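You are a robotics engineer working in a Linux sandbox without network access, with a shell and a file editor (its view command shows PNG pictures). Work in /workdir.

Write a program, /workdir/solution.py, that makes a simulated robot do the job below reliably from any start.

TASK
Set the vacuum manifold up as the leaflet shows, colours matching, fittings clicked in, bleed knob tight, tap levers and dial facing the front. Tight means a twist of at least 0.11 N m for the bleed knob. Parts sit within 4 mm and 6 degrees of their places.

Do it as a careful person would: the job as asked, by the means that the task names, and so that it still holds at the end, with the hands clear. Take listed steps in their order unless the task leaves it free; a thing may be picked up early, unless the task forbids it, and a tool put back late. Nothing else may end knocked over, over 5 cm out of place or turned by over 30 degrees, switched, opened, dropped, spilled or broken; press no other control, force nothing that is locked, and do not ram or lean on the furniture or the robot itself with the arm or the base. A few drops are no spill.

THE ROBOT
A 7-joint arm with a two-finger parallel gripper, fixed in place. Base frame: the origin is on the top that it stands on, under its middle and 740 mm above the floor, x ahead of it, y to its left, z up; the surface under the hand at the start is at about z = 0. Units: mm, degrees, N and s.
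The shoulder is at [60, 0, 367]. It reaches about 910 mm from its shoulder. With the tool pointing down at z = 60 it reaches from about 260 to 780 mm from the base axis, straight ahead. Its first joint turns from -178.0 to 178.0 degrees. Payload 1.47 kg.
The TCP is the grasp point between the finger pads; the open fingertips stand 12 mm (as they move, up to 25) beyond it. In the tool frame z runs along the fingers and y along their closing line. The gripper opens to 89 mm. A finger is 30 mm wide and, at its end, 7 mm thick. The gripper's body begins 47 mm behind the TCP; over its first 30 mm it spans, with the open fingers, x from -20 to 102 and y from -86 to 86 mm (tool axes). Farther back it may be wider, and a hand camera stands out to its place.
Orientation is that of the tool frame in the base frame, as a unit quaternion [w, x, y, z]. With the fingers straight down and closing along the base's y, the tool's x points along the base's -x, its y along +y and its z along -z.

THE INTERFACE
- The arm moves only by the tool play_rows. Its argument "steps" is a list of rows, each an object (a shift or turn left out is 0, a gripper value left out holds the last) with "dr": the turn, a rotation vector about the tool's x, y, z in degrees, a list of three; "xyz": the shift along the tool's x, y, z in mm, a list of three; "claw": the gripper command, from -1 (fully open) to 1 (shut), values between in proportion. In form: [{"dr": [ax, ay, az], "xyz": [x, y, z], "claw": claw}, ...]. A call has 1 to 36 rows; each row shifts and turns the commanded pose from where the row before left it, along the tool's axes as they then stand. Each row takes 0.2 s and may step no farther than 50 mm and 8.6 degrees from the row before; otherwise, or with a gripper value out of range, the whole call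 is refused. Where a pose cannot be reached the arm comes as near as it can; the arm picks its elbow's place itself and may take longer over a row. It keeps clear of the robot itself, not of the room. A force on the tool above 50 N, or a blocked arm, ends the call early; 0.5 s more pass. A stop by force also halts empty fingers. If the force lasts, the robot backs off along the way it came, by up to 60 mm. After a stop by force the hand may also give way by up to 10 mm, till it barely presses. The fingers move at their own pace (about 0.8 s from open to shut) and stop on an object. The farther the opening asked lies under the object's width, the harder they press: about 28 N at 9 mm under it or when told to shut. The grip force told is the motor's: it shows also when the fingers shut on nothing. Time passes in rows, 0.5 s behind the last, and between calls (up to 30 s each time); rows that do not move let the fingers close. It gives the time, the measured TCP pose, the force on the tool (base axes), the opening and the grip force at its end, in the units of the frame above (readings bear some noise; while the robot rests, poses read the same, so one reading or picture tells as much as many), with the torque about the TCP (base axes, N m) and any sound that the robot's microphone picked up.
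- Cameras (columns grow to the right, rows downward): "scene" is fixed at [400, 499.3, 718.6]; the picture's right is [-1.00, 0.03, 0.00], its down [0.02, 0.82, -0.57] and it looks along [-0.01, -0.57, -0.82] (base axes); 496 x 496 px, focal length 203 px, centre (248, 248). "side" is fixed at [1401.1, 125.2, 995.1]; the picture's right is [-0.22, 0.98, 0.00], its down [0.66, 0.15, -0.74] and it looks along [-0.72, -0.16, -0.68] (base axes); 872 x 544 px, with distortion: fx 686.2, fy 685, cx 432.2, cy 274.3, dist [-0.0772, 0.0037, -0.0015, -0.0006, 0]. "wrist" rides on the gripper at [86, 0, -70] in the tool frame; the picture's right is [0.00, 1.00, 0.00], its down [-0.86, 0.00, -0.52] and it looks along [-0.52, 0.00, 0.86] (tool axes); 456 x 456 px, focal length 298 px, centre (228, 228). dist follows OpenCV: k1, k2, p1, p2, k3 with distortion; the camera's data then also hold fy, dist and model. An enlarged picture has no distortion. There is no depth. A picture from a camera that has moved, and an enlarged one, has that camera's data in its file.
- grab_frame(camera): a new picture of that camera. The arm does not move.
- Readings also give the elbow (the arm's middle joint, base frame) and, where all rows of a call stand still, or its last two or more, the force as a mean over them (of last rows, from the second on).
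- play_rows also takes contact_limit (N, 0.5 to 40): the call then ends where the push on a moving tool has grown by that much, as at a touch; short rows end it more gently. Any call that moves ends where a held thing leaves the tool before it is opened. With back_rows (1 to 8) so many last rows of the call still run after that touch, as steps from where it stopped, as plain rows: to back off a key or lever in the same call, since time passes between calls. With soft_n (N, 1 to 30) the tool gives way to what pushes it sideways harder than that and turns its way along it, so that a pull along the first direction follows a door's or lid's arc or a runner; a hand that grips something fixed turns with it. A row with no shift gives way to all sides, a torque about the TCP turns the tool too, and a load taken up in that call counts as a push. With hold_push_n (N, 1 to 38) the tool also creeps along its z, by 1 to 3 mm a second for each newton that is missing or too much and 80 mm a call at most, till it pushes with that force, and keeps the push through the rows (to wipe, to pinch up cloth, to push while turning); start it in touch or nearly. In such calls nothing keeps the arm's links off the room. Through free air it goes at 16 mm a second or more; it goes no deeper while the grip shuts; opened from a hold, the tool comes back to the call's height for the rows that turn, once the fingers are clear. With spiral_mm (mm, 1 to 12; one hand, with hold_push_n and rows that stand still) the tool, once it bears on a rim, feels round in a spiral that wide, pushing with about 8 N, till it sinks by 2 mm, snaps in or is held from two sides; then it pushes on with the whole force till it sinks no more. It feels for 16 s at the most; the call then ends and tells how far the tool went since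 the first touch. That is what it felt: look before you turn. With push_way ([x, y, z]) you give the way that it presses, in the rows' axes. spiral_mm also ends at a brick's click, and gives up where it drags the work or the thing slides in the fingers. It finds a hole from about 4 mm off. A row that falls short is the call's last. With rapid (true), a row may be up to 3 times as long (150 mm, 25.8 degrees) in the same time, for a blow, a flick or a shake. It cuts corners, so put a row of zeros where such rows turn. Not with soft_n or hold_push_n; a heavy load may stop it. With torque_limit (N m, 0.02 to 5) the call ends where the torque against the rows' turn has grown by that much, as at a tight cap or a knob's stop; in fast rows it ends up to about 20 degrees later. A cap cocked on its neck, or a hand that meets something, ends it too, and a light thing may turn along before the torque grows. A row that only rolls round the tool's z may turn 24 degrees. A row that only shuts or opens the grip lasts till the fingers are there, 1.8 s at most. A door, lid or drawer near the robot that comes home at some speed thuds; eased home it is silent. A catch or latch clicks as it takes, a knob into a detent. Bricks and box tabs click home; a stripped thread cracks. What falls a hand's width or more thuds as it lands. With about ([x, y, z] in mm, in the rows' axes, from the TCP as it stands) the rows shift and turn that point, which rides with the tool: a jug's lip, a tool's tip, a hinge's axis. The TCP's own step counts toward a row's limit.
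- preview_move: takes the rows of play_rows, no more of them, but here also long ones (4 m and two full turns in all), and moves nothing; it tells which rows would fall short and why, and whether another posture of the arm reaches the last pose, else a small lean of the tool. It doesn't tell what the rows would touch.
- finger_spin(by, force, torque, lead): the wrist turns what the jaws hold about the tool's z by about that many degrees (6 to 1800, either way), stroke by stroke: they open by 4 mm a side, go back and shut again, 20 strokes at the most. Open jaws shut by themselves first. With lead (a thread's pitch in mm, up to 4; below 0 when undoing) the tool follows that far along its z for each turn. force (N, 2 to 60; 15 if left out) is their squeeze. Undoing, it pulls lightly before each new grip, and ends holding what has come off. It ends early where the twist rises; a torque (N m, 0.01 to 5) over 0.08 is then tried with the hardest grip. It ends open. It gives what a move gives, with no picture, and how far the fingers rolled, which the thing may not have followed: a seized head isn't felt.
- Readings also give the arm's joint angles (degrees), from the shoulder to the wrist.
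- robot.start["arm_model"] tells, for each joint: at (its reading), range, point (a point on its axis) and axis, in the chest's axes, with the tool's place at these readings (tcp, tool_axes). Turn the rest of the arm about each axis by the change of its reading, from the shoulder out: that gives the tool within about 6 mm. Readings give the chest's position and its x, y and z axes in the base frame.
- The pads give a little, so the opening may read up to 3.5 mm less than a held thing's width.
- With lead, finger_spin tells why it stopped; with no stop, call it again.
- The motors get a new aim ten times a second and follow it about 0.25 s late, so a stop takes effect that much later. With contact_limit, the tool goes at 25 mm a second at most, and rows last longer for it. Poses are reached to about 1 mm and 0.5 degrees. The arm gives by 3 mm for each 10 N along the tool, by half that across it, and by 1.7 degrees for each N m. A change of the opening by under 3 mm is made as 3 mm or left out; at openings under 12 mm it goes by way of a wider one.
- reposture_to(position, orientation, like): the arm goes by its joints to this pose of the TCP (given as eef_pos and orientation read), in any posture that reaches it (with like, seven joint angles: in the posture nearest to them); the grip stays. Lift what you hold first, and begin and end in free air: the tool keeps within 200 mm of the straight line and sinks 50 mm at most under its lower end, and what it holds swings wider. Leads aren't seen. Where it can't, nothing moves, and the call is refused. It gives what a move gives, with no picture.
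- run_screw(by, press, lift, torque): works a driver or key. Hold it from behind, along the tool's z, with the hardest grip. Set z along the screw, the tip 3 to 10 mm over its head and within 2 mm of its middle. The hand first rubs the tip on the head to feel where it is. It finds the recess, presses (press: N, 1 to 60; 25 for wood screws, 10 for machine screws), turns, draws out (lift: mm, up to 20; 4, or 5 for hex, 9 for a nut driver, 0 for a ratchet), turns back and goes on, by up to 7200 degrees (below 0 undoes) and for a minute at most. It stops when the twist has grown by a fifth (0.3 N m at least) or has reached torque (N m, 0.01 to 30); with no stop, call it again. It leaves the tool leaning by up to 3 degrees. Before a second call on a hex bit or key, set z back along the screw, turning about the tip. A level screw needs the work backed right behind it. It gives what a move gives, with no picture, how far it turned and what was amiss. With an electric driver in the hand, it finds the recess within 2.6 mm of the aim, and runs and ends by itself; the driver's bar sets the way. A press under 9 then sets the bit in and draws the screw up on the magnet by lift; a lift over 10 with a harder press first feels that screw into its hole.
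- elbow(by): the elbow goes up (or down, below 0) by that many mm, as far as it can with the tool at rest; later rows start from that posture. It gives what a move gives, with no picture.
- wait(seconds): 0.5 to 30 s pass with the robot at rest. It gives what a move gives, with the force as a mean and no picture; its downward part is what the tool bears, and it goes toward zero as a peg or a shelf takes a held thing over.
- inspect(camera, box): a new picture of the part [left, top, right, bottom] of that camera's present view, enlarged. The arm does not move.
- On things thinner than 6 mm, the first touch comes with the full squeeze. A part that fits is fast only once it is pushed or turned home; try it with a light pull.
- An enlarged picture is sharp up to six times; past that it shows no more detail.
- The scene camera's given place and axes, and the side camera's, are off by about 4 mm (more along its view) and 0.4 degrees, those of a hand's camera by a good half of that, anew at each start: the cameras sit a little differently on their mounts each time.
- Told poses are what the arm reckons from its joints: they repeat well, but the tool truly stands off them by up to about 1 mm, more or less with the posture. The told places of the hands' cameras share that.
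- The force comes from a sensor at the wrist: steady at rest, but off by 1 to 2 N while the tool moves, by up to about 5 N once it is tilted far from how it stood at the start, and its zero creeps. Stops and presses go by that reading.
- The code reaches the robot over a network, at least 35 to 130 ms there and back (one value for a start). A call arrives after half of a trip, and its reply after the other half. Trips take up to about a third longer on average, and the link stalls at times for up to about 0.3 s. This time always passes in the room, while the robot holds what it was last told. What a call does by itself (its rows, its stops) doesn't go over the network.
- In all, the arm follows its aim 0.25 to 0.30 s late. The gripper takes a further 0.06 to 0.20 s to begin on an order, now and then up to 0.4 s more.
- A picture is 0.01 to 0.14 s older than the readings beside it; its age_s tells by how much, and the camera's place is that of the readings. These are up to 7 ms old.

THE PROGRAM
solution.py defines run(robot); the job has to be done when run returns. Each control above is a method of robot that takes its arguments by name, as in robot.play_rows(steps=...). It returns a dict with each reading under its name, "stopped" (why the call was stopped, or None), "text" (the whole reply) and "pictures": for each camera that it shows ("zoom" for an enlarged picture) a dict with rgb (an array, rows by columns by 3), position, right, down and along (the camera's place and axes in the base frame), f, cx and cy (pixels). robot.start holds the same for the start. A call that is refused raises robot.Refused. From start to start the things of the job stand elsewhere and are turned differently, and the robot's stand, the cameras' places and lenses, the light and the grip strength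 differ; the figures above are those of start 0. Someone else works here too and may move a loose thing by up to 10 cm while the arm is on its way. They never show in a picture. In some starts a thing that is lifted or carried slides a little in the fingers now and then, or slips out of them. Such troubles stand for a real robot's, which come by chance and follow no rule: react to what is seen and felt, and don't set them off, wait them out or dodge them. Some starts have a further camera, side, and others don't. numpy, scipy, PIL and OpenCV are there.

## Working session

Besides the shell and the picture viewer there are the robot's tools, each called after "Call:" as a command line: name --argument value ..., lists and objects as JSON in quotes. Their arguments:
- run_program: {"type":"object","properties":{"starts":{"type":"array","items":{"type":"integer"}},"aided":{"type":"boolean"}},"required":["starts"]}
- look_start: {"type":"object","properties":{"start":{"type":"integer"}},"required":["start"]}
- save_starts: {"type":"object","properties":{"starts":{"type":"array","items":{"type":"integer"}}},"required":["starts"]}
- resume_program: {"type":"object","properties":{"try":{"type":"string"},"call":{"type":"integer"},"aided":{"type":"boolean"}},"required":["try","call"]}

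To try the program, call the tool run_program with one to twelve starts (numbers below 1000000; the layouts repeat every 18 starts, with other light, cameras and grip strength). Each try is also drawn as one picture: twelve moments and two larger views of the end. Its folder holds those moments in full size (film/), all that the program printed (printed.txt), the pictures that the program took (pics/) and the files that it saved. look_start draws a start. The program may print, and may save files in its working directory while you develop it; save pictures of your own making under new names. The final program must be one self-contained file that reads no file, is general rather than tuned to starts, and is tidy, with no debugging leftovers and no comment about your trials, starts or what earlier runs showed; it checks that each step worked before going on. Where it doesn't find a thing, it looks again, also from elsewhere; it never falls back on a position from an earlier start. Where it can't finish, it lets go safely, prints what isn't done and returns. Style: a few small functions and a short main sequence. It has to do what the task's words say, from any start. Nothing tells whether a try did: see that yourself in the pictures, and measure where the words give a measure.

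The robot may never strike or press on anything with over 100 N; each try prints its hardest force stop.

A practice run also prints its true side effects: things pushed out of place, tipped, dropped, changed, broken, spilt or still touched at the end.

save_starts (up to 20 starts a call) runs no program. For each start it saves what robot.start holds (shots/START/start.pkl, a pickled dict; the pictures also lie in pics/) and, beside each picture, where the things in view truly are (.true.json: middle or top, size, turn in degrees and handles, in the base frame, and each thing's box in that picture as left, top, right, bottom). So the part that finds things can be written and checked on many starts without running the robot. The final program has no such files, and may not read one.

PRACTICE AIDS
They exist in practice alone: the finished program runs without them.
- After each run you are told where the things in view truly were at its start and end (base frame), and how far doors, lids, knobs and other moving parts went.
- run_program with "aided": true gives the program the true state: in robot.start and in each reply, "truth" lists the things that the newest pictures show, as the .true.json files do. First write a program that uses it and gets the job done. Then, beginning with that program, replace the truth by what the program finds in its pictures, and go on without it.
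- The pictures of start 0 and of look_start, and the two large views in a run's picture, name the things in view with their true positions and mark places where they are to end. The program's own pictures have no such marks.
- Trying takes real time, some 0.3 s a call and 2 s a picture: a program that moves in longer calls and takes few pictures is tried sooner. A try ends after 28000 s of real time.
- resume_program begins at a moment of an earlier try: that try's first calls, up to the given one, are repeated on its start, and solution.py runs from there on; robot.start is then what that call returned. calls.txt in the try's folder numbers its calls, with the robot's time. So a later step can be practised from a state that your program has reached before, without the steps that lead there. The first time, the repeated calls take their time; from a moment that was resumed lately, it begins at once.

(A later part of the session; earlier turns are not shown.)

```bash
cd /workdir; wc -l src/*; cat dev/build.sh dev/full.py dev/hooks.py
```

```text
[ctx6] started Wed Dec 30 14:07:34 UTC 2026
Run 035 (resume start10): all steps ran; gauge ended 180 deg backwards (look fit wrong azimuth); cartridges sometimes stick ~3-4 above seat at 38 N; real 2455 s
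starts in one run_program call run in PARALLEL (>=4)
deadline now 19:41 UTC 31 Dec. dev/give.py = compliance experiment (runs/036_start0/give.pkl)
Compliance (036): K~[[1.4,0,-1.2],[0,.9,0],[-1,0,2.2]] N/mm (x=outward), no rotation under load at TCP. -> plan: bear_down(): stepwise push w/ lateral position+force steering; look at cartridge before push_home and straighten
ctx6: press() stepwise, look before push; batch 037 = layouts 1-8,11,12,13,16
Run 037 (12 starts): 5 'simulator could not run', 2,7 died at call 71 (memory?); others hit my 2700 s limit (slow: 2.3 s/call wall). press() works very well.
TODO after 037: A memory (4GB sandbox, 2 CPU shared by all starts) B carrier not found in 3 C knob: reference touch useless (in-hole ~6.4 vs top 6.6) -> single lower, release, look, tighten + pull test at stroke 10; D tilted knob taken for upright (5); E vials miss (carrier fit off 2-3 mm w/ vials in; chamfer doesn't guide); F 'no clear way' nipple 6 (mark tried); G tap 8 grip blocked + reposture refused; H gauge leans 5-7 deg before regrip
[ctx7] started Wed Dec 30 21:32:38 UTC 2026; vial catches at ledge 24 (needs wiggle); wall time = 1.3 x sim time
done ctx7: A (uint8 paints), B (plate mask, slides), D (knob rests, prior as candidate); dev/surv.py, shots(run,a,b)
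done ctx7: C,E (rub), F, G (squared at hover, sweep fallback), H
batch 038 = 0,3,4,6,7,12,16,17 launched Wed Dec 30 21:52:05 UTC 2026
Run 038: full success 0,6,16; failed carrier 3,4; red cart 3, green cart 7, red+green cart 12, lid 17. 8 parallel OK (50 min)
   83 src/a_geometry.py
  170 src/b_models.py
  380 src/c_vision.py
  144 src/d_arm.py
  127 src/e_room.py
  206 src/f_station.py
  176 src/g_plan.py
  107 src/h_seats.py
  336 src/i_steps.py
 1729 total
#!/bin/bash
# usage: build.sh [extra dev files...]
cd /workdir; python3 - "$@" <<'P'
import sys,glob
fs=sorted(glob.glob('src/*.py'))+sys.argv[1:]
open('solution.py','w').write('\n\n\n'.join(open(f).read().strip('\n') for f in fs)+'\n')
P
python3 -c "import ast;ast.parse(open('/workdir/solution.py').read())" && wc -l solution.py
def run(robot):
    import traceback
    st=begin(robot); t0=time.time(); out=[]; setbacks=[]
    global back_off
    plain=back_off
    def back_off(s): setbacks.append(s.arm.robot.n); print('  (setback at #%d)'%s.arm.robot.n); plain(s)
    try:
        if st.manifold.pose is None: persist(st,Station.take_stock,tries=3)
        for part in st.parts:
            if not part.done and (host(st,part) is st.manifold or host(st,part).done) and str(part) not in globals().get('SKIP',()):
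                save(st,str(part))
                if not persist(st,advance,part,tries=9): print('FAILED',part); out.append(str(part)); part.done=False
                if str(part)==globals().get('STOP') or len(out)>1: break
                if time.time()-t0>5400: out.append('TIME after '+str(part)); break
    except Exception: traceback.print_exc(file=__import__('sys').stdout); out.append('CRASH')
    plain(st); print('\n'*3000+f'calls {st.arm.robot.n} real {time.time()-t0:.0f} cpu {time.process_time():.0f} setbacks {len(setbacks)} failed',out)
import pickle, time
np.set_printoptions(precision=2, suppress=True, linewidth=200)
def overlay(view,things,k=1):
    im=cv2.resize(np.clip(view.rgb,0,255).astype(np.uint8),None,fx=k,fy=k,interpolation=cv2.INTER_CUBIC)
    for t in things:
        if t is None or t.pose is None: continue
        for paint,o,_ in draw(t,view):
            if paint!='any': cv2.polylines(im,[np.int32(np.clip((o+.5)*k-.5,-9000,9000)*16)],True,(255,0,255),1,cv2.LINE_AA,4)
    return im
N=[0]
def show(name,view,things):
    N[0]+=1; cv2.imwrite(f'v{N[0]:03d}_{name}.jpg'.replace(' ','_'),overlay(view,things)[...,::-1])
def pack(v): return (np.clip(v.rgb,0,255).astype(np.uint8),v.f,v.centre+.5,v.tool,v.opening)
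class Proxy:
    def __init__(s,r,n=0): s._r=r; s.n=n; s.start=r.start; s.Refused=r.Refused
    def __getattr__(s,k):
        f=getattr(s._r,k)
        def g(**a): s.n+=1; return f(**a)
        return g
def save(st,name):
    d=dict(taken_from=st.taken_from,bias=st.arm.bias,square=[t.square for t in st.things],poses=[t.pose for t in st.things],done=[t.done for t in st.things],lens=st.lens,tint=st.tint,n=st.arm.robot.n,model=st.arm.robot.start['arm_model'],f=st.focal,
           clutter=None if st.clutter is None else {k:np.packbits(v) for k,v in st.clutter.taken.items()},origin=getattr(st,'origin',None),
           held=None if st.held is None else st.things.index(st.held),grasp=None if st.grasp is None else vars(st.grasp))
    open(f'state_{st.arm.robot.n:04d}_{name}.pkl'.replace(' ','_'),'wb').write(pickle.dumps(d))
def begin(robot):
    if 'STATE' not in globals(): return Station(Proxy(robot))
    import base64,gzip; d=pickle.loads(gzip.decompress(base64.b64decode(STATE))); p=Proxy(robot,d['n']); p.start=dict(robot.start,arm_model=d['model'],pictures={'wrist':{'f':d['f']}})
    st=Station(p); st.lens,st.tint=d['lens'],d['tint']
    for t,a,b in zip(st.things,d['poses'],d['done']): t.pose,t.done=a,b
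    if d['held'] is not None: st.held,st.grasp=st.things[d['held']],Grasp(**d['grasp'])
    st.clutter=Clutter(st.manifold.pose); st.taken_from=d.get('taken_from'); st.arm.bias=d.get('bias',np.zeros(3)); st.arm.note(robot.start)
    for t,q in zip(st.things,d.get('square',[])): t.square=q
    for k,v in (d.get('clutter') or {}).items(): t=st.clutter.taken[k]; t[:]=np.unpackbits(v)[:t.size].reshape(t.shape)
    return st
def extra(text):
    return ' | '.join(l for l in text.split('\n') if l.split(':')[0] not in('eef_pos','orientation','contact_force','moment','grip_width','grasp_force','joint angles','elbow','chest position','chest axes','joints allow a turn about the tool\'s z of'))
def showpts(name,view,pts,things=()):
    im=overlay(view,things)
    for P in pts:
        for u,v in view.project(P).round().astype(int):
            if 0<=u<im.shape[1] and 0<=v<im.shape[0]: im[v,u]=(255,255,0) if P[0,2]<20 else (255,0,0)
    N[0]+=1; cv2.imwrite(f'v{N[0]:03d}_{name}.jpg'.replace(' ','_'),im[...,::-1])


def left(st,place): return (inv(st.manifold.pose)[:3,:3]@(st.arm.pose@inv(st.grasp.tool)-place)[:3,3])
def brief(t):
    t=extra(t)
    for a,b in (("the force on the tool changed by as much as was asked; the commanded pose now lies on the row's line, as far along as the tool got",'touch'),('; the commanded pose is now the measured one',''),('it sank and bears again, or is held from two sides','sank'),('the tool went since the first touch','went'),('stopped in row','row')): t=t.replace(a,b)
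    return ' | '.join(x for x in t.split(' | ') if not x.startswith(('t:','mean force')))
def note(st,place,tag): print('   ',tag,'' if place is None else left(st,place).round(1),'F',st.arm.force,'w',st.arm.width,brief(st.arm.text)[:200])
SCORES={}
def note_score(part,score): SCORES[str(part)]=score
def note_plan(st,part,g,place,direct): print(f'{part} #{st.arm.robot.n}','direct' if direct else 'DETOUR','slants %.0f %.0f'%(slant(part.pose@g.tool),slant(place@g.tool)),'w',g.width,g.wide,'lik %.2f'%SCORES.get(str(part),0),'at',apply(inv(st.manifold.pose),part.middle()).round())
def note_grasp(st,view,part,found):
    T=view.tool; print('    held %.2f'%edge_support(part,view,.25),'' if found is part else 'SLID %s %.2f'%(np.r_[T[:3,:3].T@(found.pose-part.pose)[:3,3],untwist(inv(T)@found.pose@inv(part.pose)@T)[4]][[0,2,3]].round(1),edge_support(found,view,.25)))
    show(f'{part} held',view,[found]); keep('held',st,part,[view])
def note_seen(st,part,found,views):
    print('    seen',untwist(inv(seat(st,part))@found.pose).round(1),'lik %.2f'%likeness_in(found,views),len(views))
    for v in views: show(f'{part} seen',v,[found])
    keep('seen',st,found,views)
def keep(tag,st,part,views):
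    pickle.dump(dict(kind=part.kind,colour=part.colour,pose=part.pose,lens=st.lens,tint=st.tint,views=[pack(v) for v in views],poses=[t.pose for t in st.things]),open(f'k{st.arm.robot.n:04d}_{tag}_{part}.pkl'.replace(' ','_'),'wb'))
def note_host(st,base,found,views):
    print('  host',base,untwist(inv(base.pose)@found.pose)[[0,1,5]].round(1),'lik %.2f'%likeness_in(found,views),len(views)); keep('host',st,base,views)
def note_hover(st,found,view):
    print('    hover lik %.2f shown %.2f'%(likeness_in(found,[view]),view.shows(found.cloud()).mean())); show(f'{found} hover',view,[found]); keep('hover',st,found,[view])
def note_press(arm,rest,sent,gone): print('      .',(arm.force-rest).round(1),gone.round(1),'eased' if sent is None else sent.round(1),'SNAP' if arm.clicked() else '',arm.stopped or '')
def note_pushed(st,height,lean): print('    pushed to %.1f'%height,'lean',lean.round(1),'SNAP' if st.arm.clicked() else 'SILENT')
def note_state(st,name): save(st,name)
def note_stock(st,views):
    keep('stock',st,st.manifold,views); print('stock missing',[str(p) for p in st.parts if p.pose is None],'lens',untwist(inv(CAMERA)@st.lens))
```

```bash
cd /workdir; cat src/a_geometry.py src/b_models.py src/d_arm.py
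```

```text
"""Sets the vacuum manifold up as its leaflet shows.

Everything is found with the wrist camera, by fitting simple models of the parts to the edges in its pictures.
Lengths are in mm, angles in degrees, poses are 4 x 4 matrices in the base frame.
"""
import itertools
import re
from contextlib import suppress
from dataclasses import dataclass
from functools import cache

import cv2
import numpy as np
from scipy.ndimage import gaussian_filter1d
from scipy.spatial import cKDTree
from scipy.spatial.transform import Rotation

X, Y, Z = np.eye(3)


class Setback(Exception):
    """A step did not work; looking again and retrying may cure it."""


# ---------------------------------------------------------------- geometry

def unit(v):
    return np.asarray(v, float) / (np.linalg.norm(v, axis=-1, keepdims=True) + 1e-12)


def frame(axes=np.eye(3), origin=(0, 0, 0)):
    pose = np.eye(4)
    pose[:3, :3], pose[:3, 3] = axes, origin
    return pose


def shift(*xyz):
    return frame(origin=np.ravel(xyz))


def turn(axis, angle):
    return frame(Rotation.from_rotvec(unit(axis) * angle, degrees=True).as_matrix())


def twist(xyz_and_turn):
    return frame(Rotation.from_rotvec(xyz_and_turn[3:], degrees=True).as_matrix(), xyz_and_turn[:3])


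def untwist(pose):
    return np.r_[pose[:3, 3], Rotation.from_matrix(pose[:3, :3]).as_rotvec(degrees=True)]


def inv(pose):
    return frame(pose[:3, :3].T, -pose[:3, :3].T @ pose[:3, 3])


def apply(pose, points):
    return np.asarray(points, float) @ pose[:3, :3].T + pose[:3, 3]


def about(point, motion):
    return shift(point) @ motion @ shift(-np.asarray(point, float))


def raised(pose, by):
    return shift(0, 0, by) @ pose


def heading(v):
    return np.degrees(np.arctan2(v[1], v[0]))


def wrap(angle):
    return (angle + 180) % 360 - 180


def angle_between(a, b):
    return np.degrees(np.arccos(np.clip(unit(a) @ unit(b), -1, 1)))


def swing(a, b):
    """The least turn that takes direction a to direction b."""
    return turn(np.cross(a, b), angle_between(a, b))

# ---------------------------------------------------------------- the things

@dataclass
class Solid:
    """A convex piece of a thing between two like rings of points. Higher layers are drawn over lower ones.

    The paint "own" is the part's colour, "shiny" shows nothing but edges, "any" and "clear" just hide what is
    behind them, and "glass" is only in the way.
    """
    paint: str
    rings: np.ndarray
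    layer: int = 0

    def moved(self, pose):
        return Solid(self.paint, apply(pose, self.rings), self.layer)

    def surface(self, spacing):
        low, high = self.rings
        for ring in (0, 1):
            closed = np.r_[self.rings[ring], self.rings[ring, :1]]
            steps = np.ceil(np.linalg.norm(np.diff(closed, axis=0), axis=1) / spacing).astype(int) if not ring else steps
            at = np.concatenate([i + np.arange(n) / n for i, n in enumerate(steps)])
            dense = np.stack([np.interp(at, np.arange(len(closed)), column) for column in closed.T], 1)
            low, high = (low, dense) if ring else (dense, high)
        sheets = [(low, high), (low, low.mean(0)), (high, high.mean(0))]
        return np.concatenate([np.linspace(a, b, int(np.linalg.norm(a - b, axis=1).min() / spacing) + 2).reshape(-1, 3)
                               for a, b in sheets])


def drum(paint, z0, z1, diameter, top_diameter=None, at=(0, 0), layer=0):
    angles = np.linspace(0, 2 * np.pi, 40, endpoint=False)
    return Solid(paint, np.array([np.c_[at[0] + d / 2 * np.cos(angles), at[1] + d / 2 * np.sin(angles), np.full(40, z)]
                                  for z, d in ((z0, diameter), (z1, top_diameter or diameter))]), layer)


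def block(paint, xs, ys, zs, layer=0):
    corners = [(xs[0], ys[0]), (xs[1], ys[0]), (xs[1], ys[1]), (xs[0], ys[1])]
    return Solid(paint, np.array([[(x, y, z) for x, y in corners] for z in zs], float), layer)


def facing_front(z):
    return shift(0, 0, z) @ turn(X, 90)


# Each thing has its origin under its foot, z up and its front toward -y.
COLOURS = ("red", "yellow", "green", "blue")
PORT_X = dict(zip(COLOURS, (-80, -36, 36, 80)))
BAR_X = {"nipple": -66, "gauge": 0, "knob": 66}
BAR_Y, BAR_TOP, TANK_FLOOR, TANK_RIM, RACK_TOP, PLATE_TOP = -65, 34, 17, 98, 18, 100
SHAPES = {
    "manifold": [block("blue", (-130, 130), (-86, 38), (0, 8)),
                 block("any", (-85, 85), (BAR_Y - 14, BAR_Y + 14), (8, BAR_TOP), 1),
                 block("white", (-85, 85), (BAR_Y - 14, BAR_Y + 14), (BAR_TOP, BAR_TOP), 2),
                 *[drum("hole", BAR_TOP, BAR_TOP, 8.4, at=(x, BAR_Y), layer=3) for x in BAR_X.values()],
                 *[block("any", (-120, 120), ys, (8, TANK_RIM), 4) for ys in ((-29, -24), (24, 29))],
                 *[block("any", xs, (-29, 29), (8, TANK_RIM), 4) for xs in ((-120, -115), (115, 120))]],
    "leaflet": [block("sheet", (-220, 220), (0, 310), (0, 0)).moved(turn(X, 60))],
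    "plate": [block("any", (-130, 139), (-130, 215), (68, PLATE_TOP))],
    "stand": [drum("any", PLATE_TOP, 300, 130, at=(60, 0)), drum("any", PLATE_TOP, 1000, 70, at=(-100, 170))],
    "keep-out": [block("any", (-137, 146), (-137, 222), (85, 107)), drum("any", 115, 300, 170, at=(60, 0))],
    "fingers": [block("black", (-14.05, 15.15), (side * 44.4, side * 52.15), (-10, 11)) for side in (1, -1)],
    "carrier": [block("any", (-111.5, 111.5), (-20.5, 20.5), (0, 8)),
                block("any", (-109, 109), (-18.5, 18.5), (8, 32)),
                block("white", (-109, 109), (-18.5, 18.5), (32, 32), 1),
                *[drum("hole", 32, 32, 19.2, at=(x, 0), layer=2) for x in PORT_X.values()],
                drum("any", 32, 76, 16, layer=3)],
    "lid": [block("any", (-120, 120), (-29, 29), (21.5, 33)),
            block("white", (-120, 120), (-29, 29), (33, 33), 1),
            *[drum(colour, 33, 33, 31.6, at=(x, 0), layer=2) for colour, x in PORT_X.items()],
            *[drum("any", 33, 43, 14, 12, at=(x, 0), layer=3) for x in PORT_X.values()]],
    "vial": [drum("glass", 0, 60, 18.2), drum("own", 21.6, 54.3, 18.3), drum("clear", 54.3, 60, 18.3)],
    "knob": [drum("yellow", 0, 7, 7.6), drum("yellow", 7, 14, 14), drum("dark", 14, 27.5, 26.7),
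             drum("black", 27.5, 27.5, 4.2)],
    "nipple": [drum("yellow", 0.3, 12, 8.8), drum("yellow", 12.3, 27.7, 16), drum("yellow", 28, 46, 8.8)],
    "gauge": [drum("yellow", 0.3, 11, 8), block("yellow", (-7.5, 7.5), (-7.5, 7.5), (11, 20)),
              *[drum(paint, z0, z1, d).moved(facing_front(40))
                for paint, z0, z1, d in (("mirror", -11, -11, 38), ("shiny", -10, 10, 40), ("white", 11, 11, 35.5))]],
    "tap": [drum("white", 0, 8, 4.5), drum("own", 8, 34.6, 12.5, 11.8),
            drum("black", 6.3, 11, 5.6).moved(facing_front(16)), block("black", (-7.2, 7.2), (-15.6, -11), (13.6, 18.7))],
    "cartridge": [drum("white", 0, 8, 4.5), drum("white", 8, 12, 11, 17.3), drum("white", 12, 26.2, 17.3),
                  drum("own", 26.2, 64.3, 17.4), drum("white", 64.3, 70, 17.3), drum("white", 70, 72, 22),
                  drum("shiny", 72, 72, 14.2)],
}
ROUND, LARGE = ("vial", "knob", "nipple", "cartridge"), ("carrier", "lid")


def cloud_of(solids, spacing=2.5):
    points = np.concatenate([solid.surface(spacing) for solid in solids if solid.paint != "hole"])
    return points[np.unique(np.round(points / (0.7 * spacing)), axis=0, return_index=True)[1]]


CLOUDS = {kind: cloud_of(solids, 5 if kind in ("leaflet", "plate", "stand", "keep-out") else 2.5) for kind, solids in SHAPES.items()}


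def lying(height, spin=0, lean=90):
    """A pose on the bench with the foot toward +x and the foot's middle at this height."""
    return shift(0, 0, height) @ turn(Y, -lean) @ turn(Z, spin)


def standing(*heights):
    return [shift(0, 0, z) for z in heights]


# How a thing is found: the paint of a telltale patch, the patch's middle, its area, and how the thing may rest.
SIGNS = {
    "manifold": ("white", (0, BAR_Y, BAR_TOP), (2500, 8000), standing(0)),
    "lid": ("red", (PORT_X["red"], 0, 33), (350, 900), standing(0)),
    "carrier": ("white", (0, 0, 30), (3500, 14000), standing(0)),
    "vial": ("own", (0, 0, 32), (50, 1100), standing(0) + [lying(9.3)]),
    "knob": ("spot", (0, 0, 21), (200, 1900),
             standing(0, RACK_TOP - 7) + [lying(3.1, lean=54), lying(13.4), lying(27.5, lean=180)]),
    "nipple": ("yellow", (0, 0, 22), (170, 750), [lying(8)]),
    "gauge": ("yellow", (0, 0, 12), (70, 450), [lying(11, -90)]),
    "tap": ("own", (0, 0, 23), (60, 520), standing(RACK_TOP - 8) + [lying(6.3, spin) for spin in (-8, 90, 188)]),
    "cartridge": ("own", (0, 0, 45), (350, 1000), [lying(8.8), lying(20.2, lean=100)]),
}


@dataclass(eq=False)
class Thing:
    kind: str
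    colour: str = ""
    pose: np.ndarray = None
    done: bool = False
    square: bool = True
    detours: int = 0

    def __str__(self):
        return f"{self.colour} {self.kind}".strip()

    def paint(self, name):
        return self.colour if name == "own" else name

    def at(self, pose):
        return Thing(self.kind, self.colour, pose)

    def cloud(self):
        return apply(self.pose, CLOUDS[self.kind])

    def middle(self):
        return apply(self.pose, (CLOUDS[self.kind].min(0) + CLOUDS[self.kind].max(0)) / 2)


# ---------------------------------------------------------------- the hand's shape

CAMERA = frame(np.array([[0, 1, 0], [-.8553, 0, -.5181], [-.5181, 0, .8553]]).T, (86, 0, -70))
FULLY_OPEN = 88


def fingertip(opening):
    """How far the fingertips stand beyond the TCP."""
    return np.interp(opening, (0, 22, 45, 67, 89), (24, 24.3, 23, 19, 12))


@cache
def hand_boxes(opening):
    """The hand's +y half as boxes (x, y, z ranges) in the tool frame, the pad first."""
    y, tip = opening / 2, fingertip(opening)
    elbow = np.interp(opening, (0, 45, 89), (52, 72, 87))
    return np.array([[(-15, 15), (y, y + 7), (tip - 38, tip)],
                     [(-7, 7), (y + 7, y + 14), (tip - 40, tip - 8)],
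                     [(-12, 12), (y + 2, y + 19), (tip - 52, tip - 39)],
                     [(-12, 12), (y + 2, y + 33), (tip - 70, tip - 49)],
                     [(-6, 6), (y + 20, elbow), (tip - 100, tip - 56)],
                     [(-27, 31), (-52, 52), (-85, -47)],
                     [(-39, 39), (-52, 52), (-170, -85)],
                     [(-56, 80), (-17, 17), (-132, -80)],
                     [(76, 110), (-15, 15), (-100, -64)],
                     [(-55, 55), (-58, 58), (-300, -150)]], float)

# ---------------------------------------------------------------- the arm

class Arm:
    """The robot's controls in terms of poses, its latest readings, and its kinematics."""

    def __init__(self, robot):
        self.robot = robot
        model = robot.start["arm_model"]
        chest = frame(np.transpose(robot.start["chest axes"]), robot.start["chest position"])
        self.limits, self.rest = np.array(model["range"]), np.array(model["at"])
        self.points, self.axes = apply(chest, model["point"]), unit(model["axis"]) @ chest[:3, :3].T
        self.rest_tool = chest @ frame(np.transpose(model["tool_axes"]), model["tcp"])
        self.shoulder = self.points[1]
        self.heard, self.bias, self.pushed = set(), np.zeros(3), 0
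        self.note(robot.start)

    def note(self, reply):
        self.pose = frame(Rotation.from_quat(np.roll(reply["orientation"], -1)).as_matrix(), reply["eef_pos"] + self.bias)
        self.joints, self.width = np.array(reply["joint angles"]), reply["grip_width"]
        self.force, self.moment = np.array(reply["contact_force"]), np.array(reply["moment"])
        self.stopped, self.text = reply["stopped"], reply["text"]
        self.heard.update(re.findall(r"\w+", " ".join(re.findall(r"heard: (.*)", self.text))))

    def align(self, tool):
        """Brings the readings into line with the tool's place as the camera's data give it."""
        self.bias += (tool - self.pose)[:3, 3]
        self.pose = frame(self.pose[:3, :3], tool[:3, 3])

    def clicked(self):
        return bool(self.heard & {"snap", "click"})

    def call(self, control, **arguments):
        try:
            self.note(getattr(self.robot, control)(**arguments))
        except self.robot.Refused as refusal:
            raise Setback(f"{control} was refused: {refusal}") from None

    def reckon(self, joints):
        """The tool's pose, and a point on each joint's axis and its direction, at these joint angles."""
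        turns = Rotation.from_rotvec(self.axes * (joints - self.rest)[:, None], degrees=True).as_matrix()
        motion, points, axes = np.eye(4), [], []
        for point, axis, turned in zip(self.points, self.axes, turns):
            points.append(apply(motion, point))
            axes.append(motion[:3, :3] @ axis)
            motion = motion @ frame(turned, point - turned @ point)
        return motion @ self.rest_tool, np.array(points), np.array(axes)

    def posture(self, pose, near=None):
        """Joint angles, elbow up, that reach the pose with some travel to spare; None if there are none."""
        out = apply(pose, (0, 0, -245)) - self.shoulder
        if np.linalg.norm(out) > 730:
            return None
        if near is None:
            level = swing(pose[:3, 2], -Z) @ pose
            near = (heading(out), 20, 0, 90, 0, 70, wrap(heading(out) - heading(level[:3, 0])))
        joints = np.array(near, float)
        for _ in range(40):
            tool, points, axes = self.reckon(joints)
            miss = np.r_[pose[:3, 3] - tool[:3, 3], 4 * untwist(pose @ inv(tool))[3:]]
            slopes = np.c_[np.radians(np.cross(axes, tool[:3, 3] - points)), 4 * axes].T
            pull = -joints * (0, 0, 0.5, 0, 0.1, 0, 0)
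            step = pull + slopes.T @ np.linalg.solve(slopes @ slopes.T + 1e-3 * np.eye(6), miss - slopes @ pull)
            joints += step / max(1, np.abs(step).max() / 20)
            if np.abs(step).max() < 0.3 and np.abs(miss).max() < 0.5:
                spare = (10, 10, 10, 2, 10, 10, 10)
                within = (joints > self.limits[:, 0] + spare) & (joints < self.limits[:, 1] - spare)
                return joints if within.all() and joints[3] > 20 else None
        return None

    def rows(self, goal, pace):
        change = untwist(inv(self.pose) @ goal)
        count = int(max(np.linalg.norm(change[:3]) / pace, np.linalg.norm(change[3:]) / 8)) + 1
        return [{"xyz": (change[:3] @ twist(change * i / count)[:3, :3] / count).tolist(),
                 "dr": (change[3:] / count).tolist()} for i in range(count)]

    def play(self, rows, **options):
        """Plays any number of rows. Tells whether they ran without a stop."""
        for first in range(0, len(rows), 36):
            self.call("play_rows", steps=rows[first:first + 36], **options)
            if self.stopped:
                return False
        return True

    def slide(self, goal, pace=30, **options):
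        """Goes straight to a pose, by so many mm a row. Tells whether it got there."""
        return self.play(self.rows(goal, pace), **options) and np.linalg.norm((self.pose - goal)[:3, 3]) < 12

    def move(self, goal, pace=30, **options):
        if not self.slide(goal, pace, **options):
            raise Setback(f"the hand was held up ({self.stopped or 'out of reach'})")

    def sweep(self, joints):
        """Goes evenly in all joints to a posture; where the robot finds no way of its own, by straight steps."""
        for between in np.linspace(self.joints, joints, int(np.abs(joints - self.joints).max() / 50) + 2)[1:]:
            pose = self.reckon(between)[0]
            try:
                self.call("reposture_to", position=pose[:3, 3].tolist(), like=between.tolist(),
                          orientation=np.roll(Rotation.from_matrix(pose[:3, :3]).as_quat(), 1).tolist())
            except Setback:
                for step in np.linspace(self.joints, between, 6)[1:]:
                    self.move(self.reckon(step)[0])
            if self.stopped:
                raise Setback(f"the arm was held up ({self.stopped})")

    def open_to(self, width):
        self.call("play_rows", steps=[{"claw": float(np.clip((44.6 - width) / 45, -1, 1))}])

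    def nudge(self, *steps):
        """Shifts the tool by these steps along the base's axes."""
        return self.play([{"xyz": (step @ self.pose[:3, :3]).tolist()} for step in steps])

    def downward(self):
        """The way to aim for a push straight down: under load the arm gives outward."""
        return -Z - 0.5 * unit((self.pose[:3, 3] - self.shoulder) * (1, 1, 0))

    def press(self, force, depth=12, aside=(0, 0, 0)):
        """Presses down till a click, a force or a depth, and eases off again. Returns how far the tool sank.

        Each step steers the tool back to its line, or to so much beside that.
        """
        start, rest, sent, gone = self.pose, self.force, np.zeros(3), np.zeros(3)
        for _ in range(24):
            load = self.force - rest
            self.pushed = load[2]
            if self.clicked() or load[2] > force or -gone[2] > depth:
                break
            step = 2.2 * self.downward() + np.clip(aside - gone + 0.6 * load, -2, 2) * (1, 1, 0)
            if not self.nudge(step):
                return -gone[2]
            sent, gone = sent + step, (self.pose - start)[:3, 3]
            note_press(self, rest, sent, gone)
        self.nudge(*[(gone - sent) / 4] * 4)
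        note_press(self, rest, None, (self.pose - start)[:3, 3])
        return -gone[2]

    def rub(self):
        """Circles twice under a growing light push, so that a part slips off an edge. Returns how far the tool sank."""
        start = self.pose
        path = np.array([k / 6 * self.downward() + 1.7 * (0 < k < 18) * turn(Z, 45 * k)[:3, 0] for k in range(19)])
        if self.nudge(*np.diff(path, axis=0)):
            note_press(self, 0, path[-1], (self.pose - start)[:3, 3])
            self.nudge(*[((self.pose - start)[:3, 3] - path[-1]) / 2] * 2)
        return (start - self.pose)[2, 3]
```

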